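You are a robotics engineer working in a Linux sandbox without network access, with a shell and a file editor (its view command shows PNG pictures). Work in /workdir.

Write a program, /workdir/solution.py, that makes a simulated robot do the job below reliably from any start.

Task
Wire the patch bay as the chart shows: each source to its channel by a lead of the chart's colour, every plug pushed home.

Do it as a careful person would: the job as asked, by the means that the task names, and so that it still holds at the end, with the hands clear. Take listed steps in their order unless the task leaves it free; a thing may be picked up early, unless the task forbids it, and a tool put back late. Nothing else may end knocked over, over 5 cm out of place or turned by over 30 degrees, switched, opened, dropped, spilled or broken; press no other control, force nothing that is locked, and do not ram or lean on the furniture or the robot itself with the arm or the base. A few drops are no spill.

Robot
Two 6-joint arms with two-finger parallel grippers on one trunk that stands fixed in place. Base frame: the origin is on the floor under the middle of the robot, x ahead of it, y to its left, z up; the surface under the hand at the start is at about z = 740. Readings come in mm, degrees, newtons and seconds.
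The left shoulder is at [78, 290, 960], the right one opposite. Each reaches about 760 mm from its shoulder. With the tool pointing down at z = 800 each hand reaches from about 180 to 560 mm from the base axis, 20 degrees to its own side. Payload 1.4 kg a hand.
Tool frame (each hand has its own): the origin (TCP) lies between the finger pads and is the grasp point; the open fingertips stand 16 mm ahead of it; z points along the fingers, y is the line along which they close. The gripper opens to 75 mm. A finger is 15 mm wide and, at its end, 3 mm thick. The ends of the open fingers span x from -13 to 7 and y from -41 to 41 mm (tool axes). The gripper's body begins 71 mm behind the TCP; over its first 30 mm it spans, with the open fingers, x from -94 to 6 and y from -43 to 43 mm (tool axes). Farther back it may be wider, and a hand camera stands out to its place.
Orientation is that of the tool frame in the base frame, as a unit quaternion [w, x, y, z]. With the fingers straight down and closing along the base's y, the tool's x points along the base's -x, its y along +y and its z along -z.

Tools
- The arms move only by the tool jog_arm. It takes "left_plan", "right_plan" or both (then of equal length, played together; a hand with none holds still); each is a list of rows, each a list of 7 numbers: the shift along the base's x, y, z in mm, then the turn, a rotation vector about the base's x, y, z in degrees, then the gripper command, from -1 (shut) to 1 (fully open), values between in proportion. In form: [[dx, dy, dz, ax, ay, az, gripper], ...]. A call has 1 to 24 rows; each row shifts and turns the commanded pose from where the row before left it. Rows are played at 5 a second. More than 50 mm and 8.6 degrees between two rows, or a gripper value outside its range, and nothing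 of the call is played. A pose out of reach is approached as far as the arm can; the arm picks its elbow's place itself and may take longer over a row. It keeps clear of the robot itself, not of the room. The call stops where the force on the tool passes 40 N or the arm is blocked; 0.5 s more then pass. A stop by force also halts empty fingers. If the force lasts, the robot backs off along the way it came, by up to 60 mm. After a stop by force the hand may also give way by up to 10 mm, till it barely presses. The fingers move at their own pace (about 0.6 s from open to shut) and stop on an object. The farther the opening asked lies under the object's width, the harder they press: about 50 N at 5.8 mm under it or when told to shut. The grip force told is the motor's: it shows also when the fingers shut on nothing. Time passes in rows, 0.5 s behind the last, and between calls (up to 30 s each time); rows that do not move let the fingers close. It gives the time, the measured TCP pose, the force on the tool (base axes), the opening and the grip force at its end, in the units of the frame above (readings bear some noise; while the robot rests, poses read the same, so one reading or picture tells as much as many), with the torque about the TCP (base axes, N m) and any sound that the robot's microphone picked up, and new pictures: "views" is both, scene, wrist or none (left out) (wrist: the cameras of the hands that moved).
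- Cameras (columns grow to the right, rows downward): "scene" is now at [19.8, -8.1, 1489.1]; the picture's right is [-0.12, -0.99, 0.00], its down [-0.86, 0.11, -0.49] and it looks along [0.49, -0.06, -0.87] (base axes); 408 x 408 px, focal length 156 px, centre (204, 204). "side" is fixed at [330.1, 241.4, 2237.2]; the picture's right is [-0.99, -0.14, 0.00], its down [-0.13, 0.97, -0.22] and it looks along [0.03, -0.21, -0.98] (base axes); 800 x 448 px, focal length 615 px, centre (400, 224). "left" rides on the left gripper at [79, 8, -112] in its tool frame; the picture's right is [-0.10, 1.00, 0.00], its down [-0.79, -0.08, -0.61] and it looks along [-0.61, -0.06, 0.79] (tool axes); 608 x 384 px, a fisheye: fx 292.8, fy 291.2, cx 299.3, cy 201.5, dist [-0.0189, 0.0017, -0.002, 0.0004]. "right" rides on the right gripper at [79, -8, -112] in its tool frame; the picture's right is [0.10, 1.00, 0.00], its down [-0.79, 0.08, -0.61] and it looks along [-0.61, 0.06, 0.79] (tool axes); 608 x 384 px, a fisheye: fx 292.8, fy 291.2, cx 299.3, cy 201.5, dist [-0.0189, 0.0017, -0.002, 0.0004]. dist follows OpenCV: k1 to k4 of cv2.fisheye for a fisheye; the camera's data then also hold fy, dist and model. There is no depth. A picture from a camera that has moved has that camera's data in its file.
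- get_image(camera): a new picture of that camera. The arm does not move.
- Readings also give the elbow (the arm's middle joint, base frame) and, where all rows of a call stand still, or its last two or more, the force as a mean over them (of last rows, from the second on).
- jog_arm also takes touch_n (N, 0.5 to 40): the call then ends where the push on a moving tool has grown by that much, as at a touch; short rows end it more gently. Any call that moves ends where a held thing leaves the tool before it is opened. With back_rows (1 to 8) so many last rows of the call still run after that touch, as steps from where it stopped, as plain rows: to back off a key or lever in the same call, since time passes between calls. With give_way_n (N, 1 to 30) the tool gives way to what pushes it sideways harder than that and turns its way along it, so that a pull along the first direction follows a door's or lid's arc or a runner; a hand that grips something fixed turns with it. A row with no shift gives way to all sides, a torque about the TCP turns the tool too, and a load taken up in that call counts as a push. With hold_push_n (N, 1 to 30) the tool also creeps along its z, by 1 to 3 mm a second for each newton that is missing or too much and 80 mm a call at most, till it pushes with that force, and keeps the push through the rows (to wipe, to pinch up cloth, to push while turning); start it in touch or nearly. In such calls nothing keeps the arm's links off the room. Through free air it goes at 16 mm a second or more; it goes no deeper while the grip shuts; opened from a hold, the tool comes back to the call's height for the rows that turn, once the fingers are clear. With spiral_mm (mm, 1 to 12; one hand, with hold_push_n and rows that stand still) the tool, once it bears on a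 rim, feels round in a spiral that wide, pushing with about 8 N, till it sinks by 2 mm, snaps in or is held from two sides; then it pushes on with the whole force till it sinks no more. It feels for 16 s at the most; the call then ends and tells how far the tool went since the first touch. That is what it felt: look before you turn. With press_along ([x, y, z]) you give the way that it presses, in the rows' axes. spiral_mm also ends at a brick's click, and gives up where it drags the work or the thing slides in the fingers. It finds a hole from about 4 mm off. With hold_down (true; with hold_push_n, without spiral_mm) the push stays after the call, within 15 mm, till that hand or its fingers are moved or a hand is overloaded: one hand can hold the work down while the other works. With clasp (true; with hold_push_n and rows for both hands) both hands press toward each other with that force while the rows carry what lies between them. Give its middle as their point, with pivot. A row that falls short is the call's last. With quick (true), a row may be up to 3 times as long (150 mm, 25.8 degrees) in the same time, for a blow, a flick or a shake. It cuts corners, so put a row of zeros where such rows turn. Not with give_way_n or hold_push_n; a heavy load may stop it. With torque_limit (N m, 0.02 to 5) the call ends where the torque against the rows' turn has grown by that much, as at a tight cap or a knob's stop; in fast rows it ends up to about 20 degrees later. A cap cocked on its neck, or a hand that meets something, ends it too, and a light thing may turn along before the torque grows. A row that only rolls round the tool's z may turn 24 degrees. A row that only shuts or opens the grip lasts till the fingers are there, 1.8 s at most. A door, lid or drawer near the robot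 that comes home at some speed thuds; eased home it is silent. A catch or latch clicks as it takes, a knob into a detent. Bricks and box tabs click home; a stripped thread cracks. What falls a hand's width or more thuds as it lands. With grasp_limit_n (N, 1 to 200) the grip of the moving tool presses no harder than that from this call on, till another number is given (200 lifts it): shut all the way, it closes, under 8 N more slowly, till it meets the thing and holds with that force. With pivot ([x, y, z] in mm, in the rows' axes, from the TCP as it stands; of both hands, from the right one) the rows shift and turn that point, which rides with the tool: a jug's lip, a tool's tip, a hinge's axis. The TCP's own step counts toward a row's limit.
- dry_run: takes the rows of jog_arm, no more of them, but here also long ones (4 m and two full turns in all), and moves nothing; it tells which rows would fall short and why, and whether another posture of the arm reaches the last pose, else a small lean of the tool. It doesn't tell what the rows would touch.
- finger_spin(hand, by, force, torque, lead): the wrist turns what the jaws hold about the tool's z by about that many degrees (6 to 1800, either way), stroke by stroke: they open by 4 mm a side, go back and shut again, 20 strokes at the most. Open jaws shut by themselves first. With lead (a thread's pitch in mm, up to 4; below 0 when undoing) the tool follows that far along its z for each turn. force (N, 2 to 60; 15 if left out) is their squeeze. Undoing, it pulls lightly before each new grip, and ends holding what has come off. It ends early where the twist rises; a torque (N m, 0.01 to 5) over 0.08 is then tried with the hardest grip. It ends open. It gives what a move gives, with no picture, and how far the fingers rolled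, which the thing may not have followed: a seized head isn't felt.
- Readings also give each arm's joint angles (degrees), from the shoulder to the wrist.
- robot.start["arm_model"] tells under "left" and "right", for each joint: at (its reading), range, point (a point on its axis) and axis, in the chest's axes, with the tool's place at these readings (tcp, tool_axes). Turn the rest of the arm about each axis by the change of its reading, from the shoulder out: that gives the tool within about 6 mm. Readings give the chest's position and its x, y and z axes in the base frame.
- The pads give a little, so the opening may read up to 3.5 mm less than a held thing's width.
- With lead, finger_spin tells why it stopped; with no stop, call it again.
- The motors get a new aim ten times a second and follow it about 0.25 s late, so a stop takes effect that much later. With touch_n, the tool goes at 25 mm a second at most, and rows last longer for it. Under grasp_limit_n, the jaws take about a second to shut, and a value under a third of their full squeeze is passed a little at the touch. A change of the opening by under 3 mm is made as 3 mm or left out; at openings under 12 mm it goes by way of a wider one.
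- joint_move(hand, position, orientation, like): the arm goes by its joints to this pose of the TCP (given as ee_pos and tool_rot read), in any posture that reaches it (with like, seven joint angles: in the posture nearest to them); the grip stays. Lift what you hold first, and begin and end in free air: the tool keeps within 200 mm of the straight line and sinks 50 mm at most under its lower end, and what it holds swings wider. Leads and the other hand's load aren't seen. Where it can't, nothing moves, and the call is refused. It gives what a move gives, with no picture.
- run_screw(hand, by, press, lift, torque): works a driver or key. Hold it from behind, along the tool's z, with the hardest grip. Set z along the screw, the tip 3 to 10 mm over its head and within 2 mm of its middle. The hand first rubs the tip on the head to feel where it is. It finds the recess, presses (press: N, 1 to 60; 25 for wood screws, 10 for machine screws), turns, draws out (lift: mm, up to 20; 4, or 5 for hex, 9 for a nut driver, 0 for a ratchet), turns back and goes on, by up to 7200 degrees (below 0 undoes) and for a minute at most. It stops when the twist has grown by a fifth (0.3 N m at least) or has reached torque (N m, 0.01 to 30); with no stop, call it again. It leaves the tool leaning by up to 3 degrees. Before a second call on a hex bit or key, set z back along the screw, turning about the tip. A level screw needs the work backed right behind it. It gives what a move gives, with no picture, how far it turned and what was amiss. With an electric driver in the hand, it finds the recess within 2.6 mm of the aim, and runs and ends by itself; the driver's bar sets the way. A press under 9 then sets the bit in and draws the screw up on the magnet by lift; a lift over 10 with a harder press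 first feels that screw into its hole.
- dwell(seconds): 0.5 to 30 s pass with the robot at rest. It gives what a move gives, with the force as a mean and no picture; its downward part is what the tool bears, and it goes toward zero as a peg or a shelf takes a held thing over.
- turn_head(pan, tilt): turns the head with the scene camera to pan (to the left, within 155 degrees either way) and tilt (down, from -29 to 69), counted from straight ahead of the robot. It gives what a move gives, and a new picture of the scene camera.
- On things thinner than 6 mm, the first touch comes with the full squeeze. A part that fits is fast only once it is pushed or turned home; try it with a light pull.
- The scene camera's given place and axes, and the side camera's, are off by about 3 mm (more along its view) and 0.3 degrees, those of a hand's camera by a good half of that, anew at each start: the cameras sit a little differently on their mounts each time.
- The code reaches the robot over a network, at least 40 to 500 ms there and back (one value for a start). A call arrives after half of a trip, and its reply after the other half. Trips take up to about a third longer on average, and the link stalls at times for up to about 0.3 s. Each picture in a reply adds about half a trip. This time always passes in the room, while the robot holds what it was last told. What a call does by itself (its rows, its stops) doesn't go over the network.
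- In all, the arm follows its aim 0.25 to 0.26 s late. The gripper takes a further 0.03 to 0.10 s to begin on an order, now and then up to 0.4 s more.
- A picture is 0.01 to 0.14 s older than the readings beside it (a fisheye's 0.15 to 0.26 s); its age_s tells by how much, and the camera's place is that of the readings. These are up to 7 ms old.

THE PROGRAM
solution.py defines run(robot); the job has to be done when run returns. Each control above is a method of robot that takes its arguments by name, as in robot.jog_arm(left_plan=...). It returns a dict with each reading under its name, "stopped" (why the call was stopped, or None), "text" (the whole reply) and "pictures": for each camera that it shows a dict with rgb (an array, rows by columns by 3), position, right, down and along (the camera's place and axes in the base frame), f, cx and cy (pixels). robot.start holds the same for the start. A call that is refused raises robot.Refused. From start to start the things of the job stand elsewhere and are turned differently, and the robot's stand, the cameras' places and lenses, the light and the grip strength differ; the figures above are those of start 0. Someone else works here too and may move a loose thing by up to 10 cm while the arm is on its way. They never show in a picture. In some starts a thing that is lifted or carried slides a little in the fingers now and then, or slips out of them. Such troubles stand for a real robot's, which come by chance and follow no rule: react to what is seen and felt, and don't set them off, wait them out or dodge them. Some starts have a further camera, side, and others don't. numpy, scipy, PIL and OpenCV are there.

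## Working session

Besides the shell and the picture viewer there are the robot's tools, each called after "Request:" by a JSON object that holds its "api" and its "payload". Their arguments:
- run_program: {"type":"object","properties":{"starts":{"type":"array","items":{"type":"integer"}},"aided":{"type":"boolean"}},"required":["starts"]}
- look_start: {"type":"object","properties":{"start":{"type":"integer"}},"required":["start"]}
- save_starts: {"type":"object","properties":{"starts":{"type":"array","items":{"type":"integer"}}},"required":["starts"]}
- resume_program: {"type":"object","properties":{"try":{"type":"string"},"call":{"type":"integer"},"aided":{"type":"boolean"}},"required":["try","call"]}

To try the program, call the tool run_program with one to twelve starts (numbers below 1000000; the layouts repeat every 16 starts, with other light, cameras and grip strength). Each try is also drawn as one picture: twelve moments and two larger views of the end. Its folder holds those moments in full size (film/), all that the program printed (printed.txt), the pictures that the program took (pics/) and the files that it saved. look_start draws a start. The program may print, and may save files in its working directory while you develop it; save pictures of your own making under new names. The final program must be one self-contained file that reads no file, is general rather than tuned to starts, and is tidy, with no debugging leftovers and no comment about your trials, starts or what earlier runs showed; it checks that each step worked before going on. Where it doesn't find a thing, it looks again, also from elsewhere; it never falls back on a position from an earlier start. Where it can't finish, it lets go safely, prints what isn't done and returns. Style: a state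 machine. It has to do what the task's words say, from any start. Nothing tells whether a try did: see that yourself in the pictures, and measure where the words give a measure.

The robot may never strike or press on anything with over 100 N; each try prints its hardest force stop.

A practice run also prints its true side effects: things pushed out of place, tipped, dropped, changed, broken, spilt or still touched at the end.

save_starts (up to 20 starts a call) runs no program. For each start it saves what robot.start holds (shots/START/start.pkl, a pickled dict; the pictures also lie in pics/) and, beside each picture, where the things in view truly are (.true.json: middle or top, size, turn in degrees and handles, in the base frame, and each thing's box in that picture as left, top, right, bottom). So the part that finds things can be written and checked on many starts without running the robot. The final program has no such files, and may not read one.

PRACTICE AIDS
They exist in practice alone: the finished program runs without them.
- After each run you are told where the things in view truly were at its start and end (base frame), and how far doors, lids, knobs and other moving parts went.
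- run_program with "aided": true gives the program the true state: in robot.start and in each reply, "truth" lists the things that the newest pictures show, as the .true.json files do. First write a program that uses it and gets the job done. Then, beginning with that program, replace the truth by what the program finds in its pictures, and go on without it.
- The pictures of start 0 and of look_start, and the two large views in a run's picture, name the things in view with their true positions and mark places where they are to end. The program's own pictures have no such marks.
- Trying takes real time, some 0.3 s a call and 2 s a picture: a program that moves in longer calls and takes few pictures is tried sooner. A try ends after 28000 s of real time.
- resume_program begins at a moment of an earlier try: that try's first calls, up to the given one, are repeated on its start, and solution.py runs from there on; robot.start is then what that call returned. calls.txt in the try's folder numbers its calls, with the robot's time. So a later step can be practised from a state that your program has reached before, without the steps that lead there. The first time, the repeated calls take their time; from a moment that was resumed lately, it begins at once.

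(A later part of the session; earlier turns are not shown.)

```bash
cd /workdir && cat src/c_plug.py src/d_bay.py
```

```text
# ---------------------------------------------------------------------------
# Plugs: outline fit
# ---------------------------------------------------------------------------

def outline(eye, centre, axis, ends, radii, count):
    """Closed outline, as seen from eye, of cones given by arrays of centres and axes.

    Gives the points and, for each, how far round it lies from the side facing the eye.
    """
    offset = eye - centre
    level = np.sum(offset * axis, -1, keepdims=True)
    across = offset - level * axis
    distance = np.maximum(np.linalg.norm(across, axis=-1, keepdims=True), max(radii) + 0.5)
    near = unit(across)
    side = np.cross(axis, near)
    limb = np.arccos(np.mean(radii) / distance)
    arc = np.linspace(1, -1, count + 2)[1:-1]
    run = np.linspace(0, 1, count)
    rear = np.where(level < ends[0], np.pi - arc * (np.pi - limb), arc * limb)
    front = np.where(level > ends[1], np.pi + arc * (np.pi - limb), -arc * limb)
    angle = np.concatenate([rear, -limb + 0 * run, front, limb + 0 * run], -1)
    share = np.concatenate([0 * run, run, 0 * run + 1, run[::-1]])
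    station = ends[0] + share * (ends[1] - ends[0])
    radius = radii[0] + share * (radii[1] - radii[0])
    spokes = np.cos(angle)[..., None] * near[..., None, :] + np.sin(angle)[..., None] * side[..., None, :]
    return centre[..., None, :] + station[:, None] * axis[..., None, :] + radius[:, None] * spokes, angle


def outward(uv):
    """Outward normals of closed pixel outlines."""
    tangent = np.roll(uv, -1, -2) - np.roll(uv, 1, -2)
    normal = unit(np.stack([tangent[..., 1], -tangent[..., 0]], -1))
    sense = np.sum(normal * (uv - uv.mean(-2, keepdims=True)), (-1, -2), keepdims=True)
    return normal * np.sign(sense)


def plug_edges(view, centre, axis, count):
    """Pixels, normals (leading out of the colour) and weights of the outlines of body, black boot and cord's start."""
    eye, half, end = view.camera.origin, PLUG_HALF - 0.5, -PLUG_HALF - BOOT_LENGTH
    behind = np.sum((eye - centre) * axis, -1, keepdims=True) < 0
    body, angle = outline(eye, centre, axis, (-half, half), (PLUG_RADIUS - 0.2,) * 2, count)
    boot, _ = outline(eye, centre, axis, (end, -PLUG_HALF), BOOT_RADII[::-1], count // 2)
    cord, _ = outline(eye, centre, axis, (end - 3, end), (CORD_RADIUS,) * 2, count // 2)
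    body, boot, cord = map(view.project, (body, boot, cord))
    weights = [1.0 * (np.cos(angle) > -0.7), behind * np.repeat([0.0, 0.6, 0.6, 0.6], count // 2),
               behind * np.repeat([0.0, 0.7, 2.0, 0.7], count // 2)]
    return (np.concatenate([body, boot, cord], -2), np.concatenate([outward(body), -outward(boot), outward(cord)], -2),
            np.concatenate(weights, -1))


def edge_strength(view, colour, uv, normal, reach):
    """How sharply the plug's colour ends at the pixels of an outline."""
    chroma = view.chroma(colour)
    return np.maximum(sample(chroma, uv - reach * normal) - sample(chroma, uv + reach * normal), 0) / 80


class Plug:
    """A plug's body centre and the direction of its pin."""

    def __init__(self, colour, centre, axis, quality=0.0):
        self.colour, self.centre, self.axis, self.quality = colour, np.array(centre, float), unit(axis), quality

    @property
    def tip(self):
        return self.centre + (PLUG_HALF + PIN_LENGTH) * self.axis

    @property
    def boot(self):
        return self.centre - (PLUG_HALF + BOOT_LENGTH) * self.axis

    @property
    def yaw(self):
        return yaw_of(self.axis)

    def gap(self, other):
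        return float(np.linalg.norm(self.centre - other.centre))

    def moved(self, frame):
        return Plug(self.colour, frame(self.centre), frame.axes @ self.axis, self.quality)


def fit_plug(view, guess, across, spread, search=None):
    """Fit a plug's outline to the picture.

    The five unknowns are shifts along the axis, along `across` and square to both (mm), and
    swings of the axis toward those two (degrees). `spread` is how far each may plausibly be
    from the guess; `search` gives, for each, the values to try first.
    """
    colour = guess.colour
    side = unit(across - np.dot(across, guess.axis) * guess.axis)
    frame = np.array([guess.axis, side, np.cross(guess.axis, side)])
    spread = np.array(spread, float)

    def pose(x):
        return guess.centre + x[..., :3] @ frame, unit(guess.axis + np.radians(x[..., 3:]) @ frame[1:])

    def refine(x):
        count, quality = 14, 0.0
        for reach in (3.0, 2.0, 1.5, 1.5, 1.25):
            uv, normal, weight = plug_edges(view, *pose(x + np.vstack([np.zeros(5), 0.1 * np.eye(5)])), count)
            slope = (np.sum((uv[1:] - uv[0]) * normal[0], -1) / 0.1).T
            offsets = np.arange(-reach, reach + 0.01, 0.25)
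            strength = edge_strength(view, colour, uv[0] + offsets[:, None, None] * normal[0], normal[0], 1.0)
            peak = strength.max(0)
            crest = np.maximum(strength - 0.75 * peak, 0) + 1e-9
            error = offsets @ crest / crest.sum(0)
            hidden = weight[0] * ~view.open_to(colour, uv[0])
            usable = (weight[0] - hidden) * view.shows(uv[0])
            trust = usable * np.minimum(peak / 0.2, 1) / (1 + (error / (0.5 * reach)) ** 2) / 0.5 ** 2
            hessian = slope.T @ (slope * trust[:, None]) + np.diag(spread ** -2)
            x = x + np.linalg.solve(hessian, slope.T @ (trust * error) - x / spread ** 2)
            quality = np.sum(usable * np.minimum(peak / 0.15, 1) * np.exp(-error ** 2) + 0.35 * hidden) / weight[0].sum()
        return quality - 0.005 * np.sum((x / spread) ** 2), quality, x

    starts = np.zeros((1, 5))
    if search is not None:
        trials = np.array(list(itertools.product(*search)), float)
        uv, normal, weight = plug_edges(view, *pose(trials), 6)
        strength = np.sqrt(edge_strength(view, colour, uv, normal, 2.0)) * view.open_to(colour, uv)
        score = np.sum(weight * strength, -1) / weight.sum(-1) - 0.003 * np.sum((trials / spread) ** 2, -1)
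        starts = trials[np.argsort(-score)[:3]]
    _, quality, best = max(map(refine, starts), key=lambda result: result[0])
    return Plug(colour, *pose(best), quality)


# ---------------------------------------------------------------------------
# The patch bay
# ---------------------------------------------------------------------------

def correlation(image, mask, template, least):
    """Normalised correlation of a template with the unmasked pixels; zero where under `least` of its contrast shows."""
    ones, template = np.ones_like(template), template - template.mean()
    count, a, aa, b, bb, ab = (cv2.matchTemplate(mask * weight, factor, cv2.TM_CCORR) for weight, factor in (
        (1, ones), (image, ones), (image ** 2, ones), (1, template), (1, template ** 2), (image, template)))
    count = np.maximum(count, 1)
    aa, bb = aa - a * a / count, bb - b * b / count
    return (bb > least * np.sum(template ** 2)) * (ab - a * b / count) / np.sqrt(np.maximum(aa * bb, 1e-6))


class Panel:
    """The look of the bay's front, by which the bay's pose is found in a picture.

    At first it is a drawing of the jacks; later it is put together from pictures, so that the
    labels serve as well when the jacks are filled.
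    """

    LEFT, TOP = 212, 98             # bay coordinates of the first pixel; a pixel is 1 mm
    SHAPE = (92, 425)

    def __init__(self):
        points = self.grid(0, 0)
        distance = np.linalg.norm(points[:, :, None] - JACKS, axis=-1).min(-1)
        self.texture = np.clip((distance - JACK_RING_RADIUS) / 2 + 0.5, 0, 1).astype(np.float32)
        self.patches = [(int(self.TOP - z) - 11, int(self.LEFT - y) - 13, 23, 27) for _, y, z in JACKS]

    def grid(self, rows, columns, step=1):
        """Bay coordinates of the texture's pixels and of so many more all round."""
        y, z = np.meshgrid(self.LEFT - np.arange(-columns, self.SHAPE[1] + columns, step),
                           self.TOP - np.arange(-rows, self.SHAPE[0] + rows, step))
        return np.stack([0.0 * y, y, z], -1)

    def learn(self, sightings):
        """Make the texture from views and the bay's pose in each, preferring the closest."""
        total, weights = 0.0, 1e-12
        for view, bay in sightings:
            points = bay(self.grid(0, 0))
            uv, ray = view.project(points), points - view.camera.origin
            weight = view.clear(uv) * (100 * (ray @ bay.axes[:, 0]) / np.sum(ray * ray, -1)) ** 6
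            shade = sample(view.layer("grey"), uv)
            total, weights = total + weight * shade / np.median(shade[weight > 0]), weights + weight
        self.texture = (total / weights).astype(np.float32)
        self.patches = self.patches[:len(JACKS)] + [
            (row, int(self.LEFT - y) + start, 15, 17)
            for y in JACKS[:COLUMNS, 1] for row in (2, 76) for start in (-21, -8, 5)]

    def search(self, view, guess, depths, yaws, rolls, reach):
        """Coarse poses of the bay, best first, within reach (up and sideways, mm) of those tried."""
        def detail(image):
            image = np.log(np.maximum(image, 0) + 0.15 * np.median(image) + 1e-3)
            return np.clip(cv2.GaussianBlur(image, (0, 0), 1.2) - cv2.GaussianBlur(image, (0, 0), 4), -0.3, 0.3)

        template, points, found = detail(self.texture[::3, ::3].copy()), self.grid(*reach, step=3), []
        for depth, yaw, roll in itertools.product(depths, yaws, rolls):
            bay = guess.nudged(depth * guess.axes[:, 0], guess.axes @ [roll, 0, yaw])
            image = detail(sample(view.layer("grey"), view.project(bay(points))))
            _, score, _, (column, row) = cv2.minMaxLoc(cv2.matchTemplate(image, template, cv2.TM_CCOEFF_NORMED))
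            found.append((score, bay.nudged(bay.axes @ [0, reach[1] - 3 * column, reach[0] - 3 * row])))
        return [bay for _, bay in sorted(found, key=lambda item: -item[0])]

    def matches(self, view, bay, reach, least=0.5):
        """The patches' middles in the bay's frame, the pixels where they show, and their numbers."""
        uv = view.project(bay(self.grid(reach, reach)))
        image = sample(view.layer("grey"), uv) / 100 - 1
        mask = np.float32(view.clear(uv) & (sample(view.layer("coloured"), uv) < 0.5))
        points, seen, numbers = [], [], []
        for number, (row, column, height, width) in enumerate(self.patches):
            window = np.s_[row:row + height + 2 * reach, column:column + width + 2 * reach]
            score = correlation(image[window], mask[window], self.texture[row:row + height, column:column + width], least)
            _, best, _, (x, y) = cv2.minMaxLoc(score)
            if best < 0.8 or min(x, y) == 0 or max(x, y) == 2 * reach or not score[y - 1:y + 2, x - 1:x + 2].all():
                continue
            fine = [(a - c) / min(2 * (a - 2 * b + c), -1e-6) for a, b, c in (score[y, x - 1:x + 2], score[y - 1:y + 2, x])]
            point = np.array([0.0, self.LEFT - column - (width - 1) / 2, self.TOP - row - (height - 1) / 2])
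            points.append(point)
            seen.append(point - [0, x + fine[0] - reach, y + fine[1] - reach])
            numbers.append(number)
        return np.reshape(points, (-1, 3)), view.project(bay(np.reshape(seen, (-1, 3)))), np.array(numbers, int)

    def fit(self, view, guess, spread=(15.0, 2.0)):
        """The bay's pose near a guess (within a spread of mm and degrees), and the numbers of the patches that agree."""
        x, eye, prior = np.zeros(6), view.camera.origin, np.repeat(spread, 3) ** -2
        for reach, scale in ((9, 2.0), (5, 0.7), (3, 0.35)):
            points, uv, numbers = self.matches(view, guess.nudged(x[:3], x[3:], eye), reach)
            if len(points) < 2:
                return guess, numbers[:0]
            for widening in (4, 2, 1, 1):
                steps = x + np.vstack([np.zeros(6), 0.05 * np.eye(6)])
                pixels = np.array([view.project(guess.nudged(step[:3], step[3:], eye)(points)) for step in steps])
                error, slope = uv - pixels[0], (pixels[1:] - pixels[0]).reshape(6, -1).T / 0.05
                trust = np.repeat(1 / (1 + np.sum(error ** 2, -1) / (scale * widening) ** 2), 2) / 0.35 ** 2
                x = x + np.linalg.solve(slope.T @ (slope * trust[:, None]) + np.diag(prior),
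                                        slope.T @ (trust * error.ravel()) - prior * x)
        bay = guess.nudged(x[:3], x[3:], eye)
        return bay, numbers[np.linalg.norm(uv - view.project(bay(points)), axis=-1) < 0.9]

    def best_fit(self, view, guesses):
        return max((self.fit(view, guess) for guess in guesses), key=lambda result: len(result[1]))

    def track(self, view, guess):
        """The bay's pose close to a guess, and how many patches agree with it."""
        bay, agreeing = self.fit(view, guess, (5.0, 1.5))
        if len(agreeing) < 15:
            other, more = self.best_fit(view, self.search(view, guess, (-10, 0, 10), (-3, 0, 3), (-3, 0, 3), (18, 18))[:3])
            if len(more) > len(agreeing) + 4:
                return other, len(more)
        return bay, len(agreeing)

    def locate(self, view, guess):
        """The same where the bay may have been pushed aside."""
        bay, count = self.track(view, guess)
        if count < 20:
            wider = self.search(view, guess, range(-105, 106, 15), range(-20, 21, 5), (-2, 0, 2), (24, 135))
            bay = self.best_fit(view, [bay] + wider[:6])[0]
        bay, agreeing = self.best_fit(view, [bay.nudged(columns * JACK_PITCH * bay.axes[:, 1]) for columns in (0, -1, 1, -2, 2)])
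        return bay, len(agreeing)


def jack_plug(bay, jack, colour, depth=PIN_LENGTH):
    """A plug in line with a jack, its tip so far in."""
    return Plug(colour, bay(JACKS[jack] + [depth - PIN_LENGTH - PLUG_HALF, 0, 0]), bay.axes[:, 0])


def jack_name(jack):
    return f"source {jack + 1}" if jack < COLUMNS else f"channel {jack - COLUMNS + 1}"


def upright(bay):
    """The nearest pose in which the bay stands on the table."""
    middle = bay([0, 0, 60])
    return Frame([middle[0], middle[1], TABLE_Z], turn([0, 0, yaw_of(bay.axes[:, 1]) - 90]))


def calibrate(arms, sightings, bay):
    """Set the arms' joint offsets so that all sightings (arm, joints, bay seen from the tool) agree.

    Gives the bay's pose and how far the sightings still differ, in mm.
    """
    def unpack(x):
        return bay.nudged([x[0], x[1], 0], [0, 0, x[2]]), dict(zip(arms, x[3:].reshape(-1, 6)))

    def residuals(x):
        true, offsets = unpack(x)
        rows = [x[3:] / np.tile([1.0, 0.7, 0.7, 2.0, 2.0, 2.0], len(arms))]
        for arm, joints, seen in sightings:
            error = true.inverse @ arm.chain.pose(joints + offsets[arm]) @ seen
            rows += [error([0, 0, 50]) / 3 - [0, 0, 50 / 3], turn_vector(error.axes) / 0.6]
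        return np.concatenate(rows)

    result = least_squares(residuals, np.zeros(3 + 6 * len(arms)), loss="soft_l1", f_scale=2.0)
    bay, offsets = unpack(result.x)
    for arm in arms:
        arm.offsets = offsets[arm]
    misses = result.fun[6 * len(arms):].reshape(-1, 6)[:, :3] * 3
    return bay, np.linalg.norm(misses, axis=1)
```

```bash
cd /workdir && cat src/e_table.py src/f_chart.py src/g_grip.py
```

```text
# ---------------------------------------------------------------------------
# What lies on the table
# ---------------------------------------------------------------------------

def in_bay(bay, point):
    x, y, _ = bay.inverse(point)
    return x > 0 and abs(y) < BAY_LENGTH / 2


def bay_hides(bay, eye, points):
    """Which points lie in, or from the eye behind, the bay and the plugs that stand out of it."""
    eye, points = bay.inverse(eye), bay.inverse(points)
    hidden = np.zeros(points.shape[:-1], bool)
    for low, high in (((0, -BAY_LENGTH / 2, -10), (400, BAY_LENGTH / 2, BAY_HEIGHT)),
                      ((-2 * PLUG_HALF, JACKS[-1, 1], ROW_HEIGHTS[1]), (0, JACKS[0, 1], ROW_HEIGHTS[0]))):
        ends = (np.array([low, high]) - eye) / (points - eye + 1e-6)[..., None, :]
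        hidden |= ends.min(-2).max(-1) < np.minimum(ends.max(-2).min(-1), 1)
    return hidden


def table_shows(view, bay, points, slant=60.0):
    """Which points of the table the picture shows, and steeply enough."""
    steep = unit(view.camera.origin - points)[..., 2] > np.cos(np.radians(slant))
    return steep & view.clear(view.project(points)) & ~bay_hides(bay, view.camera.origin, points)


def tint(view, colour):
    """How clearly each pixel has a lead's colour rather than the table's, from 0 to 1."""
    if "tint " + colour not in view.layers:
        layer = view.layer(colour)
        small = np.clip(cv2.resize(layer, None, fx=0.25, fy=0.25, interpolation=cv2.INTER_AREA) * 255, 12, 255)
        table = cv2.resize(cv2.medianBlur(small.astype(np.uint8), 21), layer.shape[::-1]) / np.float32(255)
        view.layers["tint " + colour] = np.clip((layer - table - 0.03) / 0.25, 0, 1)
    return view.layers["tint " + colour]


def strands(view, colour):
    """How clearly each pixel belongs to something narrow of a lead's colour, from 0 to 1."""
    if "strands " + colour not in view.layers:
        layer = view.layer(colour)
        around = cv2.medianBlur(np.clip(layer * 160 + 100, 0, 255).astype(np.uint8), 19) / np.float32(160) - 100 / 160
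        contrast = np.minimum(layer - around - 0.02, 2 * layer + 0.25 * (colour == "blue"))
        view.layers["strands " + colour] = np.clip(contrast / 0.22, 0, 1) * view.layers["clear"]
    return view.layers["strands " + colour]


def lying_plug(view, guess, search=None):
    """Fit a plug that lies on the table."""
    return fit_plug(view, guess, np.cross(UP, guess.axis), (8, 8, 0.3, 15, 3), search)


def boot_evidence(view, plug):
    """Above zero if the black boot and the cord show behind the plug rather than before it."""
    def darkest(sense):
        points = plug.centre + sense * np.outer([20.5, 23, 25.5], plug.axis)
        return np.log(sample(view.layer("grey"), view.project(points)).mean() + 10)

    def cord(sense):
        points = (plug.centre - 2 * UP + sense * np.array([33, 37, 41, 45])[:, None, None] * plug.axis
                  + np.outer(np.arange(-5, 6), np.cross(UP, plug.axis)))
        return sample(strands(view, plug.colour), view.project(points)).max(1).mean()

    return darkest(1) - darkest(-1) + 1.5 * (cord(-1) - cord(1))


def find_plugs(view, bay, slant=60.0):
    """The plugs that a picture shows lying on the table."""
    step, eye = 1.5, view.camera.origin
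    reach = (eye[2] - TABLE_Z) * np.tan(np.radians(slant))
    xs, ys = np.arange(max(eye[0] - reach, 200), min(eye[0] + reach, 800), step), eye[1] + np.arange(-reach, reach, step)
    grid = np.stack(np.meshgrid(xs, ys, TABLE_Z + PLUG_RADIUS), -1)[:, :, 0]
    uv, shown = view.project(grid), table_shows(view, bay, grid, slant)
    x, y = np.meshgrid(*[np.arange(-18, 19) * step] * 2)
    yaws, plugs = np.arange(0, 180, 15), []
    for colour in COLOURS:
        image, scores = sample(tint(view, colour), uv) * shown, []
        for c, s, _ in map(heading, yaws):
            along, across = np.abs(c * x + s * y), np.abs(c * y - s * x)
            body, ends = (along < 15) & (across < 5.5), (along > 19) & (along < 26) & (across < 6)
            scores.append(cv2.filter2D(image, -1, body / body.sum() - 0.3 * ends / ends.sum()))
        score, best = np.max(scores, 0), np.argmax(scores, 0)
        for _ in range(12):
            at = np.unravel_index(score.argmax(), score.shape)
            if score[at] < 0.45:
                break
            plug = Plug(colour, grid[at], heading(yaws[best[at]]))
            plug = lying_plug(view, plug)
            evidence = boot_evidence(view, plug)
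            plug = lying_plug(view, Plug(colour, plug.centre, plug.axis * np.sign(evidence)))
            offset = grid - grid[at]
            along = offset @ heading(yaws[best[at]])
            score[(np.abs(along) < 26) & (np.sum(offset ** 2, -1) - along ** 2 < 11 ** 2)] = 0
            whole = table_shows(view, bay, plug.centre + np.outer([-20, 20], plug.axis), slant + 3).all()
            if whole and plug.quality > 0.6 and abs(evidence) > 0.25 and not any(plug.gap(other) < 10 for other in plugs):
                plugs.append(plug)
    return [plug for plug in plugs if not in_bay(bay, plug.boot - 45 * plug.axis)]      # those are in jacks, seen end for end


def trace_cord(view, plug):
    """Follow a plug's cord over the table, as far as a cord is long."""
    step, bends = 9.0, np.arange(-36, 37, 6.0)
    own = strands(view, plug.colour)
    cover = 0.4 * np.max([strands(view, colour) for colour in COLOURS] + [1 - view.layers["clear"]], 0)
    image = cv2.GaussianBlur(np.maximum(own, cover), (0, 0), 0.7)
    paths, yaws, scores = plug.boot[None, None], np.array([plug.yaw + 180]), np.zeros(1)
    for count in range(int(CORD_LENGTH / step)):
        yaws = yaws[:, None] + bends
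        stride = step * np.stack([np.cos(np.radians(yaws)), np.sin(np.radians(yaws)), 0 * yaws - 0.18 * (count < 3)], -1)
        points = paths[:, None, None, -1] + stride[:, :, None] * np.array([[0.33], [0.67], [1.0]])
        gains = sample(image, view.project(points)).mean(-1) - 0.25 * (bends / 36) ** 2
        scores, ends = (scores[:, None] + gains).ravel(), points[:, :, -1].reshape(-1, 3)
        order = np.argsort(-scores)[:400]
        _, distinct = np.unique(np.column_stack([ends[order, :2] // 3, yaws.ravel()[order] // 12]), axis=0, return_index=True)
        keep = order[np.sort(distinct)[:60]]
        paths = np.concatenate([paths[keep // len(bends)], ends[keep, None]], 1)
        yaws, scores = yaws.ravel()[keep], scores[keep]
    return paths[0], sample(own, view.project(paths[0]))


class Lead:
    """A lead as it lies or will lie: its plugs on the table, points along its cord, and the jack that holds one end."""

    def __init__(self, colour, plugs, cord=NOWHERE, jack=None, slant=0.0):
        self.colour, self.plugs, self.cord, self.jack, self.slant = colour, plugs, cord, jack, slant

    @property
    def plug_points(self):
        return np.reshape([np.linspace(plug.boot, plug.tip, 9) for plug in self.plugs], (-1, 3))

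    @property
    def points(self):
        return np.vstack([self.cord, self.plug_points])

    def has(self, plug, reach=28.0):
        return self.colour == plug.colour and any(plug.gap(own) < reach for own in self.plugs)

    def matches(self, other):
        """Whether two sightings are of one lead; what was seen aslant is placed less surely."""
        return any(self.has(plug, 58.0 if max(self.slant, other.slant) > 40 else 28.0) for plug in other.plugs)


def find_leads(view, bay):
    """The leads in a picture; a plug whose cord doesn't lead to another makes a lead by itself."""
    plugs = find_plugs(view, bay)
    traces = [trace_cord(view, plug) for plug in plugs]

    def miss(a, b):
        path, strength = traces[a]
        return np.linalg.norm(path[-3:] - plugs[b].boot, axis=1).min() + 60 * max(0.6 - strength.mean(), 0)

    def slant(members):
        return max(np.degrees(np.arccos(unit(view.camera.origin - plug.centre)[2])) for plug in members)

    pairs = sorted((min(miss(a, b), miss(b, a)), a, b) for a, b in itertools.combinations(range(len(plugs)), 2)
                   if plugs[a].colour == plugs[b].colour)
    leads, free = [], set(range(len(plugs)))
    for distance, a, b in pairs:
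        if distance < 32 and {a, b} <= free:
            free -= {a, b}
            members = [plugs[a], plugs[b]]
            leads.append(Lead(plugs[a].colour, members, traces[a if miss(a, b) < miss(b, a) else b][0], slant=slant(members)))
    for a in free:
        path, strength = traces[a]
        seen = np.argmax(np.cumsum(strength - 0.5)) + 1
        if seen >= 3:
            leads.append(Lead(plugs[a].colour, [plugs[a]], path[:seen], slant=slant([plugs[a]])))
    return leads


# ---------------------------------------------------------------------------
# The chart
# ---------------------------------------------------------------------------

Wire = collections.namedtuple("Wire", "jacks colour")


def dot_rows(dots, weights):
    """Straight, evenly spaced rows of one dot a column, best first, each from left to right."""
    rows = []
    for a, b in itertools.permutations(dots, 2):
        span = b - a
        pitch = np.linalg.norm(span) / (COLUMNS - 1)
        if pitch < 20 or span[0] < 4 * abs(span[1]):
            continue
        along, across = ((dots - a) @ np.array([unit(span), unit(span)[::-1] * [1, -1]]).T).T
        places = np.arange(COLUMNS)[:, None]
        for bow in (-0.024, -0.012, 0.0, 0.012, 0.024):
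            distance = np.hypot(along - pitch * (places + bow * places * (COLUMNS - 1 - places)), 2 * across)
            if distance.min(1).max() < 0.2 * pitch:
                rows.append((weights[distance.argmin(1)].min(), tuple(distance.argmin(1))))
    return [dots[list(row)] for _, row in sorted(set(rows), reverse=True)]


def read_chart(view, bay):
    """The chart's wires, or None if it can't be read."""
    y, z = np.meshgrid(np.arange(400, -400, -1.25), np.arange(480, 80, -1.25))
    uv = view.project(bay(np.stack([0 * y + 200, y, z], -1)))
    light = sample(view.rgb.max(-1).astype(np.float32), uv)
    paper = cv2.GaussianBlur(cv2.dilate(light, np.ones((21, 21))), (0, 0), 5) + 10
    solid = cv2.GaussianBlur(cv2.erode(1 - light / paper, cv2.getStructuringElement(cv2.MORPH_ELLIPSE, (5, 5))), (0, 0), 1.5)
    spot = (solid - cv2.GaussianBlur(solid, (0, 0), 6)) * view.clear(uv)
    rows, columns = np.nonzero((spot == cv2.dilate(spot, np.ones((11, 11)))) & (spot > 0.15))
    order = np.argsort(-spot[rows, columns])[:70]
    dots = np.column_stack([columns, rows])[order].astype(float)
    tints = [sample(np.clip(view.layer(colour) / 0.3, 0, 1), uv) for colour in COLOURS]
    shares = np.linspace(0.15, 0.85, 24)[:, None]
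    for upper, lower in itertools.permutations(dot_rows(dots, spot[rows, columns][order])[:4], 2):
        if np.min(lower[:, 1] - upper[:, 1]) < 20:
            continue
        lines = upper[:, None, None] + shares * (lower[None, :, None] - upper[:, None, None])
        inked = np.array([sample(image, lines) for image in tints])
        own = inked.mean(-1)
        score = np.minimum(inked.max(0).mean(-1), 1.5 * own.max(0))
        sources, channels = linear_sum_assignment(-score)
        if score[sources, channels].min() > 0.6:
            return [Wire((int(source), COLUMNS + int(channel)), COLOURS[own[:, source, channel].argmax()])
                    for source, channel in zip(sources, channels)]
    return None


# ---------------------------------------------------------------------------
# Grips, and the room that a hand needs
# ---------------------------------------------------------------------------

PLUGGING_TILT = 42.0                # the hand leans back over the cord, so that it can push
MOST_TILT = 48.0                    # further back, the gripper's body meets the table
FINGER_ENDS = np.array([(x, y, 16.0) for x in (-13, 7) for y in (-10, 10)])
HAND = np.array(
    [(x, side * half, z) for side in (-1, 0, 1) for z, half, front, back in (
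        (16, 17, -13, 7), (-15, 26, -42, 7), (-48, 38, -73, 7), (-71, 45, -94, 6), (-110, 52, -94, 6), (-200, 52, -94, 0))
     for x in np.linspace(front, back, 4)]
    + [(x, y, z) for x in (40, 75, 103) for y in (-32, 0, 32) for z in (-135, -95)], float)


class Grip:
    """How the hand stands to a plug that lies on the table; with a swing, the plug turns as the fingers shut."""

    def __init__(self, tilt, roll, swing):
        self.tilt, self.roll, self.swing = tilt, roll, swing
        self.askew = abs(wrap(2 * swing) / 2)
        self.opening = 14 + 14 / np.cos(np.radians(self.askew)) + 20 * np.tan(np.radians(self.askew))
        self.cost = (roll / 11) ** 2 + (self.askew / 26) ** 2
        axes = attitude(swing, tilt, roll)
        depth = ((FINGER_ENDS @ axes.T)[:, 2].min() + PLUG_RADIUS) / np.cos(np.radians(roll))
        ahead = np.array([9, 3, 7]) @ np.cos(np.radians([90 - tilt, tilt, swing]))
        self.tool = Frame(-turn([0, 0, swing]) @ turn([roll, 0, 0]) @ [ahead, 0, depth], axes)

    def on(self, plug):
        return Frame(plug.centre, turn([0, 0, plug.yaw])) @ self.tool

    def held(self, colour):
        """Where the plug will sit in the tool's frame."""
        return Plug(colour, np.zeros(3), heading(self.swing + 180 * (abs(self.swing) > 90))).moved(self.tool.inverse)


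SWINGS = range(-50, 51, 10)
PLUGGING_GRIPS = sorted((Grip(PLUGGING_TILT, roll, swing) for roll in range(-14, 15, 7) for swing in SWINGS),
                        key=lambda grip: grip.cost)
PLAIN_GRIPS = sorted((Grip(tilt, roll, wrap(swing + flip)) for tilt in (20, 5, 35, MOST_TILT) for flip in (0, 180)
                      for roll in range(-28, 29, 7) for swing in SWINGS), key=lambda grip: grip.cost)
USUAL_HOLD = PLUGGING_GRIPS[0].held("red")
# Where a plug is, in the tool's frame, when the fingers stand just behind its body.
REAR_HOLD = Plug("red", [PLUG_HALF + 21, 0, 1.5], heading(0)).moved(Frame(np.zeros(3), attitude(0, PLUGGING_TILT)).inverse)


def pose_for(held, goal, roll=0.0):
    """The tool pose that brings a held plug to a goal, with the hand leaning right by a roll about the plug."""
    def axes(axis, side):
        side = unit(side - axis * (side @ axis))
        return np.column_stack([axis, side, np.cross(axis, side)])

    rotation = max((axes(goal.axis, sense * np.cross(UP, goal.axis)) @ axes(held.axis, np.array([0.0, 1, 0])).T
                    for sense in (1, -1)), key=lambda rotation: -rotation[2, 2])
    rotation = turn(roll * goal.axis) @ rotation
    return Frame(goal.centre - rotation @ held.centre, rotation)


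def bite(held):
    """How far the fingers' ends reach past a held plug's axis."""
    return ((FINGER_ENDS - held.centre) @ unit(UP - held.axis * held.axis[2])).max()


def hanging_tip(held, axes):
    """Where, from the TCP, the tip of a held lead's other plug hangs."""
    radius, leaving = 55.0, -axes @ held.axis
    rise = np.arcsin(leaving[2])
    drop = CORD_LENGTH + radius * (np.cos(rise) - np.pi / 2 - rise) + BOOT_LENGTH + 2 * PLUG_HALF + PIN_LENGTH
    return axes @ held.boot + (48 + 16 * leaving[2]) * unit(leaving * [1, 1, 0]) - drop * UP


def cord_between(first, second):
    """Points along a cord that joins two plugs in one bow."""
    t = np.linspace(0, 1, 28)[:, None]
    for handle in range(210, 0, -10):
        inner = [(plug.boot - handle * plug.axis) * [1, 1, 0] + TABLE_Z * UP for plug in (first, second)]
        curve = (1 - t) ** 3 * first.boot + 3 * t * (1 - t) * ((1 - t) * inner[0] + t * inner[1]) + t ** 3 * second.boot
        if np.linalg.norm(np.diff(curve, axis=0), axis=1).sum() < CORD_LENGTH:
            break
    return curve


def bow_behind(plug, bend, tightness):
    """The cord and the other plug of a lead that lies behind a plug, a little slack, in a bow of so many degrees.

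    With a tightness of one the bow is even; with two it is done halfway along the cord.
    """
    steps = np.array([heading(plug.yaw + 180 + min(share, 1) * bend) for share in np.linspace(0, tightness, 25)])
    cord = plug.boot + np.cumsum(steps, 0) * (CORD_LENGTH - 20) / len(steps)
    return cord, Plug(plug.colour, cord[-1] + (BOOT_LENGTH + PLUG_HALF) * steps[-1], steps[-1])


def box_clearance(points, boxes):
    """How far points keep from boxes (pairs of corners); below zero inside."""
    beyond = np.maximum(boxes[:, 0] - points[..., None, :], points[..., None, :] - boxes[:, 1])
    return np.where(beyond.max(-1) > 0, np.linalg.norm(np.maximum(beyond, 0), axis=-1), beyond.max(-1)).min(-1)


def finger_clearance(plug, grip, points):
    """How far points on the table keep from the place where the open fingers come down."""
    local = (points - plug.centre) @ turn([0, 0, plug.yaw + grip.swing])
    half = grip.opening / 2 + 4
    return box_clearance(local, np.array([[[-18, -half, -50], [12, half, 50]]])).min(initial=99.0)
```

```bash
cd /workdir && cat src/h_cell.py; sed -n 1,200p src/i_fitter.py
```

```text
# ---------------------------------------------------------------------------
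# The work place: both arms, and what they have seen of it
# ---------------------------------------------------------------------------

class Cell:
    """Moves the arms about without hitting anything and keeps track of the bay."""

    SAFE_Z = TABLE_Z + 165.0
    # Camera places in the bay's frame, where along the front each looks, and the hand's roll.
    BAY_VIEWS = {
        "right": (((-200, -130, 165), -110, 0), ((-230, -270, 220), -40, 12), ((-250, 40, 300), -70, -12),
                  ((-200, 90, 165), 100, 0)),
        "left": (((-230, 320, 220), 80, -12), ((-230, 370, 180), 60, 8), ((-250, 210, 300), 130, 12),
                 ((-200, 150, 165), 110, 0))}

    def __init__(self, robot):
        self.left, self.right = Arm(robot, "left"), Arm(robot, "right")
        self.left.fellow, self.right.fellow = self.arms = (self.right, self.left)
        self.panel = Panel()
        self.bay = Frame([480.0, -100.0, TABLE_Z], np.eye(3))
        self.aside = set()
        self.leads = []             # what lies on the table
        self.filled = {}            # the colour of the plug in each jack that has one

    def obstacles(self, jacks=()):
        """Boxes, in the bay's frame, round the bay, the chart, the plugs in their jacks and those to come."""
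        boxes = [((0, -BAY_LENGTH / 2, -20), (BAY_DEPTH, BAY_LENGTH / 2, BAY_HEIGHT)),
                 ((125, -218, -20), (380, 240, 170)), ((180, -218, -20), (380, 240, 345))]
        return np.array(boxes + [((-62, y - 8, -20), (0, y + 8, z + 8)) for _, y, z in JACKS[[*self.filled, *jacks]]], float)

    def hand_clearance(self, pose, jacks=()):
        """How far a hand in a pose keeps from the obstacles."""
        return box_clearance((self.bay.inverse @ pose)(HAND), self.obstacles(jacks)).min()

    def travel(self, arm, pose, height=SAFE_Z, alone=True, **options):
        """Go to a pose over the top of things, and round the front of the chart."""
        if alone:
            self.step_aside(arm.fellow)
        self.aside.discard(arm.hand)

        def exit_from(end):
            x, y, z = end.origin
            limit = self.bay([-40, 0, 0])[0]
            return [Frame([stop, y, max(z, height)], end.axes) for stop in ([x, limit] if x > limit else [x])]

        near = np.linalg.norm((pose.origin - arm.pose.origin)[:2]) < 60
        stops = exit_from(arm.pose)[:1] + exit_from(pose)[:1] if near else exit_from(arm.pose) + exit_from(pose)[::-1]
        if arm.adrift:
            arm.follow(stops[0])
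            arm.restate_aim()
        arm.move(*stops, pose, **options)

    @staticmethod
    def rest_pose(arm):
        return Frame([300, arm.side * 480, 1010], attitude(arm.side * 15, 15))

    def step_aside(self, arm):
        if arm.hand not in self.aside:
            self.travel(arm, self.rest_pose(arm), alone=False, rest=0)
            self.aside.add(arm.hand)

    @staticmethod
    def gaze(camera, target, roll=0.0):
        """A tool pose that puts the camera at a place and shows the target just clear of the fingertips."""
        ray = np.asarray(target, float) - camera
        axes = attitude(yaw_of(ray), np.degrees(np.arctan2(np.hypot(*ray[:2]), -ray[2])) - 17.0, roll)
        return Frame(camera - axes @ CAMERA, axes)

    def look_from(self, arm, pose):
        """A picture from a pose, with the fingers shut; None if the pose is out of reach."""
        if arm.solve(pose) is None:
            return None
        self.travel(arm, pose, look=True, opening=1.0)
        return arm.view

    def find_bay(self):
        """Look for the bay's front from several places until both its ends show."""
        for arm, y, z in ((self.right, -130, 980), (self.right, -250, 1020), (self.left, 60, 1000), (self.right, -60, 900)):
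            view = self.look_from(arm, self.gaze(np.array([215.0, y, z]), [480, y, TABLE_Z + 40]))
            if view is None:
                continue
            guesses = self.panel.search(view, Frame([480, y, TABLE_Z], np.eye(3)), range(-120, 121, 15),
                                        range(-20, 21, 5), (-5, -2.5, 0, 2.5, 5), (42, 240))
            bay, agreeing = self.panel.best_fit(view, guesses[:6])
            columns = np.round([patch[1] / JACK_PITCH - 0.5 for patch in self.panel.patches])[agreeing]
            if len(agreeing) >= 12 and columns.min() <= 0 and columns.max() >= COLUMNS - 1:
                self.bay = upright(bay)
                return
        raise Setback("the patch bay wasn't found")

    def calibrate(self):
        """Look at the bay from many poses, to learn its front and the arms' true joint angles."""
        sightings, views = [], []
        for arm in self.arms:
            for camera, along, roll in self.BAY_VIEWS[arm.hand]:
                view = self.look_from(arm, self.gaze(self.bay(camera), self.bay([0, along, 50]), roll))
                if view is None:
                    continue
                guesses = self.panel.search(view, self.bay, range(-30, 31, 15), (-6, -3, 0, 3, 6), (-4, -2, 0, 2, 4), (42, 60))
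                bay, agreeing = self.panel.best_fit(view, guesses[:4])
                if len(agreeing) >= 8:
                    sightings.append((arm, arm.joints - arm.offsets, arm.pose.inverse @ bay))
                    views.append((view, bay))
        if min(sum(sighting[0] is arm for sighting in sightings) for arm in self.arms) < 2:
            raise Setback("the bay's front showed in too few pictures")
        self.bay, misses = calibrate(self.arms, sightings, self.bay)
        if np.median(misses) > 8 or np.sum(misses > 20) > 1:
            raise Setback("the pictures of the bay disagree")
        self.panel.learn([pair for pair, miss in zip(views, misses) if miss < 20])
        return misses

    def chart_views(self):
        for arm, camera in ((self.right, (-170, -20, 400)), (self.right, (-130, -110, 370)), (self.left, (-150, 190, 400))):
            view = self.look_from(arm, self.gaze(self.bay(camera), self.bay([200, 0, 260])))
            if view is not None:
                yield view

    def survey(self, point, arm=None, yaw=0.0, height=310.0):
        """Look at the table round a point, as steeply from above as an arm allows, and note what lies there."""
        arms = sorted(self.arms, key=lambda other: (other is not arm, -other.side * point[1]))
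        for tilts, arm, share in itertools.product(((-10, -5, 0, 5), (10, 15, 20, 25, 30)), arms, (0.0, 0.5, 1.0)):
            for tilt in tilts:
                facing = yaw + share * (arm.radial(point) - yaw)
                camera = point * [1, 1, 0] + (TABLE_Z + height) * UP - height * np.tan(np.radians(tilt + 16)) * heading(facing)
                axes = attitude(facing, tilt)
                pose = Frame(camera - axes @ CAMERA, axes)
                if self.hand_clearance(pose) > 30 and self.look_from(arm, pose) is not None:
                    self.note(arm.view)
                    return

    def note(self, view):
        """Bring the list of leads up to date with a picture."""
        def missing(plug):
            around = plug.centre + 35 * np.array([heading(yaw) for yaw in range(0, 360, 45)])
            return table_shows(view, self.bay, around, 48.0).all() and not any(lead.has(plug) for lead in seen)

        seen = [lead for lead in find_leads(view, self.bay) if lead.slant < 52]
        self.leads = [lead for lead in self.leads if lead.jack is not None or not any(map(missing, lead.plugs))]
        for lead in seen:
            same = [old for old in self.leads if old not in seen and old.matches(lead)]
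            if not any(old.jack is not None or len(old.plugs) > len(lead.plugs) or old.slant + 12 < lead.slant > 40
                       for old in same):
                self.leads = [old for old in self.leads if old not in same] + [lead]

    def half_plugged(self, jack, plug):
        """The lead that runs from a jack to a plug on the table."""
        return Lead(plug.colour, [plug], cord_between(plug, jack_plug(self.bay, jack, plug.colour)), jack)

    def loop(self, wire):
        """The lead of a finished wire."""
        return Lead(wire.colour, [], cord_between(*(jack_plug(self.bay, jack, wire.colour) for jack in wire.jacks)))


# ---------------------------------------------------------------------------
# Handling the leads
# ---------------------------------------------------------------------------

# How an arm stands to a jack: its roll about the plug, and the jacks that must be empty for that.
Stance = collections.namedtuple("Stance", "cost arm jack roll empty")


class Fitter(Cell):
    """Picks plugs up, carries and lays their leads, and pushes them into the jacks."""

    LANE = -125.0                   # bay x along which leads are carried and laid
    HOME_DEPTH = 28.0               # a pin that shows less deep than this isn't home
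    SURE_DEPTH = 29.2               # and one that shows deeper than this is
    PUSHES = ((16.0, 2.5), (21.0, 2.5), (24.0, 3.5), (26.0, 1.5), (28.0, 2.5))      # force and wiggle
    PULLS = (8.0, 12.0, 16.0, 20.0, 24.0, 28.0, 32.0)
    HOLD_FORCE = 28.0
    NUDGES = ((0, 0.5), (0, 2.2), (0, -1), (2.2, 0.5), (-2.2, 0.5), (0, -2.5))      # aims at a jack: leftward and up

    def __init__(self, robot):
        super().__init__(robot)
        self.seen_bay = self.bay    # as the working hand's last picture shows it
        self.holder = None          # the arm that is at the bay's top
        self.depths = {}            # how deep each plug was last seen in its jack

    # -- picking up and putting down

    @staticmethod
    def hover(pose):
        return pose.nudged(45 * UP + 10 * np.cross(pose.axes[:, 1], UP))

    @staticmethod
    def see_lying(arm, plug, raised, reach):
        """From over it, find a plug within reach of where it is thought to lie: flat, raised on cords, or propped on its tip."""
        shifts = np.arange(-reach, reach + 1, 1.5)
        for lift, dip, least in ((2.0 * raised, 0.0, 0.55), (10.0, 0.33, 0.7)):
            guess = Plug(plug.colour, [*plug.centre[:2], TABLE_Z + PLUG_RADIUS + lift], heading(plug.yaw) - dip * UP)
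            found = fit_plug(arm.view, guess, np.cross(UP, guess.axis), (14, 14, 3.2, 14, 4.5) if lift else (14, 14, 1.2, 14, 1.5),
                             (shifts[::2], shifts, (0,), (-14, -7, 0, 7, 14), (0,)))
            if found.quality > least:
                return found
        raise Setback(f"the {plug.colour} plug isn't where it was")

    @staticmethod
    def shut_at(arm, pose, grip):
        """Come down to a pose with the fingers' ends on the table, and shut them."""
        above = pose.nudged(15 * UP)
        for _ in range(2):
            arm.settle(above, -UP, run=10, rest=0)
            if np.linalg.norm((arm.pose.origin - above.origin)[:2]) < 4:
                break
        arm.move(pose.nudged(-2 * UP), speed=12, rest=0)
        arm.press(-2.0 * UP, arm.pose([7, 0, 16]), rows=2, rest=0)
        arm.grip(0.0, look=True)
        if grip.askew and arm.width > 13.2:
            arm.grip(arm.width + 8)
            arm.grip(0.0, look=True)
        if not 10.0 < arm.width < 14.5:
            arm.grip(grip.opening)
            raise Setback("the fingers didn't close on the plug alone")

    def pick(self, arm, plug, grip):
        """Take a plug from the table, anew if it sits too far forward or back in the fingers, and lift it a little."""
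        pose, arm.gripped = grip.on(plug), grip.held(plug.colour)
        forward = pose.axes @ arm.gripped.axis
        pose = pose.nudged(2 * forward)
        for allowed in (5.5, 7.0, np.inf):
            self.shut_at(arm, pose, grip)
            found = self.fit_held(arm)
            slid = (found.centre - arm.gripped.centre) @ arm.gripped.axis
            if found.quality < 0.5 or abs(slid) < allowed or arm.room(pose.nudged(slid * forward)) < arm.LAST_ROOM + 1:
                break
            arm.grip(grip.opening)
            arm.follow(pose.nudged(18 * UP), speed=15, rest=0)
            pose = pose.nudged(slid * forward)
        arm.held, arm.trail = arm.gripped, [arm.reading]
        arm.follow(self.hover(pose), speed=20, look=True)
        self.see_held(arm)

    @staticmethod
    def fit_held(arm):
        """The plug between the fingers in the newest picture; a fit far from the last one has to be clearly better."""
        meant, last, across = arm.gripped, arm.held or arm.gripped, np.array([0.0, 1.0, 0.0])
        axes = np.array([meant.axis, across, np.cross(meant.axis, across)])
        as_before = np.concatenate([axes @ (last.centre - meant.centre), np.degrees(axes[1:] @ last.axis)])[:, None]
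        anywhere = ((-6, 0, 6, 12), np.arange(-4, 5), np.arange(-7, 8), (0,), np.arange(-15, 16, 3))
        fits = [(fit_plug(arm.view.placed(arm.mount), meant, across, (3, 3, 3, 0.7, 7), search), favour)
                for search, favour in ((as_before, 0.12 * (last is not meant)), (anywhere, 0.0))]
        return max(fits, key=lambda fit: fit[0].quality + fit[1] - 2.6 * (fit[0].axis @ axes[2]) ** 2)[0]

    def see_held(self, arm):
        """Find the plug between the fingers in the newest picture."""
        found = self.fit_held(arm)
        if arm.width < 9 or found.quality < 0.33:
            raise Setback(f"the {found.colour} plug doesn't show between the fingers")
        arm.held = found

    def put_down(self, arm, spot):
        """Set the held plug on the table, leaning back no further than the gripper's body allows, and let go."""
        pose, arm.trail = pose_for(arm.held, spot), []
        pose = pose.nudged(0, max(angles_of(pose.axes)[1] - MOST_TILT, 0) * pose.axes[:, 1], spot.centre)
        arm.move(pose.nudged(25 * UP), pose.nudged(-3 * UP), speed=15, rest=0)
        arm.held, arm.trail = None, [arm.reading]
        arm.play([arm.reading], rest=0)
        arm.grip(26.0)
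        arm.follow(pose.nudged(45 * UP), speed=25, rest=0)

    # -- carrying

    def hanging(self, arm, held, point, height):
        """A pose in which the lead's other plug hangs with its tip at a height over a point, or None."""
        for tilt in (55, 42, 68, 30):
            axes = attitude(arm.radial(point), tilt)
            pose = Frame(point * [1, 1, 0] + (TABLE_Z + height) * UP - hanging_tip(held, axes), axes)
            if arm.room(pose) > 0 and self.hand_clearance(pose) > 20:
                return pose
        return None

    def carry(self, arm, start, goal):
        """Lift the held lead clear of the table and take it round the bay to hang still over a point."""
        x, y, _ = self.bay.inverse(start)
        first = np.array([min(x, 20), y if x < -40 else np.sign(y) * max(abs(y), BAY_LENGTH / 2 + 80), 0])
        last = self.bay.inverse(goal)
        corners = [first]
        if abs(first[1] - last[1]) > 60:
            corners += [[min(self.LANE, first[0]), first[1], 0]] + [[self.LANE, last[1], 0]] * int(last[0] > -40)
        corners = self.bay(corners + [last])
        poses = [arm.pose.nudged(max(TABLE_Z + 130 - arm.pose.origin[2], 0) * UP)]
        for a, b in zip(corners, corners[1:]):
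            for point in np.linspace(a, b, int(np.linalg.norm(b - a) / 70) + 2)[:-1]:
                poses += list(filter(None, (self.hanging(arm, arm.held, point, height) for height in (110, 80, 50, 20, -10))))[:1]
        end = self.hanging(arm, arm.held, goal, 25)
        if end is None:
            raise Setback(f"the {arm.hand} arm can't lift the lead there")
        arm.move(*poses, end, speed=30, rest=15)

    @staticmethod
    def lay(arm, landing, *poses, **options):
        """Lower a hanging lead so that its other plug tips over into the landing; then go on through poses."""
        touching = arm.pose.nudged(-25 * UP)
        arm.move(touching, touching.nudged(-45 * landing.axis - 45 * UP), *poses, speed=18, **options)

    def bring(self, arm, end, **options):
        """Take a plug to a pose in a bow over what lies between, and clear of the plugs in their jacks."""
        x, y, z = self.bay.inverse((arm.pose.origin + end.origin) / 2)
        middle = self.bay([min(x, self.LANE + 10) if abs(y) < BAY_LENGTH / 2 + 50 else x, y, max(z, 110)])
        arm.move(Frame(middle, attitude(*(angles_of(arm.pose.axes) + angles_of(end.axes)) / 2)), end, speed=22, **options)

    # -- plugging in

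    def slant(self, stance):
        """The direction in which the hand stands off from the plug, as seen along the jack."""
        return self.bay.axes @ turn([stance.roll, 0, 0]) @ UP

    def at_jack(self, held, stance, depth, bay=None):
        """The pose in which a held plug's tip is so far in its jack."""
        return pose_for(held, jack_plug(bay or self.seen_bay, stance.jack, held.colour, depth), stance.roll)

    def over_jack(self, held, stance):
        """The pose from which the hand looks at the jack before it goes down to it."""
        offset = 60 * self.slant(stance)
        return self.at_jack(held, stance, -28, self.bay).nudged(offset + (135 - JACKS[stance.jack, 2] - offset[2]) * UP)

    def see_bay(self, arm, anew=False):
        """Find the bay in the newest picture: afresh, or close to where the last one showed it."""
        bay, count = self.panel.locate(arm.view, self.bay) if anew else self.panel.track(arm.view, self.seen_bay)
        if count < (9 if anew else 5):
            raise Setback("the bay's front doesn't show")
        self.seen_bay = bay
        if anew and count >= 14 and gap(upright(bay), self.bay)[0] > 20:
            self.bay = upright(bay)

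    def tip_place(self, arm, jack):
        """Where the held plug's tip is from the jack's mouth, in the bay's axes."""
        self.see_bay(arm)
        self.see_held(arm)
        return self.seen_bay.inverse(arm.pose(arm.held.tip)) - JACKS[jack]

    def enter(self, stance):
        """From over a jack, bring the pin into its mouth."""
        arm, jack = stance.arm, stance.jack
        self.see_bay(arm, anew=True)
        self.see_held(arm)
        arm.restate_aim()
        lower = self.at_jack(arm.held, stance, -22)
        beside = lower.nudged(60 * self.slant(stance))
        arm.move(beside.nudged((arm.pose.origin[2] - beside.origin[2]) * UP), beside, lower, speed=20, look=True)
        self.see_bay(arm)
        bias = np.zeros(3)          # by how much the arm keeps missing
        for nudge in self.NUDGES:
            offset = np.array([0, *nudge])
            for attempt in range(5):
                pose = self.at_jack(arm.held, stance, -5).nudged(self.seen_bay.axes @ (offset - bias))
                arm.settle(pose, self.seen_bay.axes[:, 0], look=True)
                miss = self.tip_place(arm, jack) - offset - [-5, 0, 0]
                askew = np.linalg.norm(np.cross(arm.pose.axes @ arm.held.axis, self.seen_bay.axes[:, 0]))
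                if np.hypot(*miss[1:]) < 1.3 and abs(miss[0]) < 4 and askew < 0.04:
                    break
```

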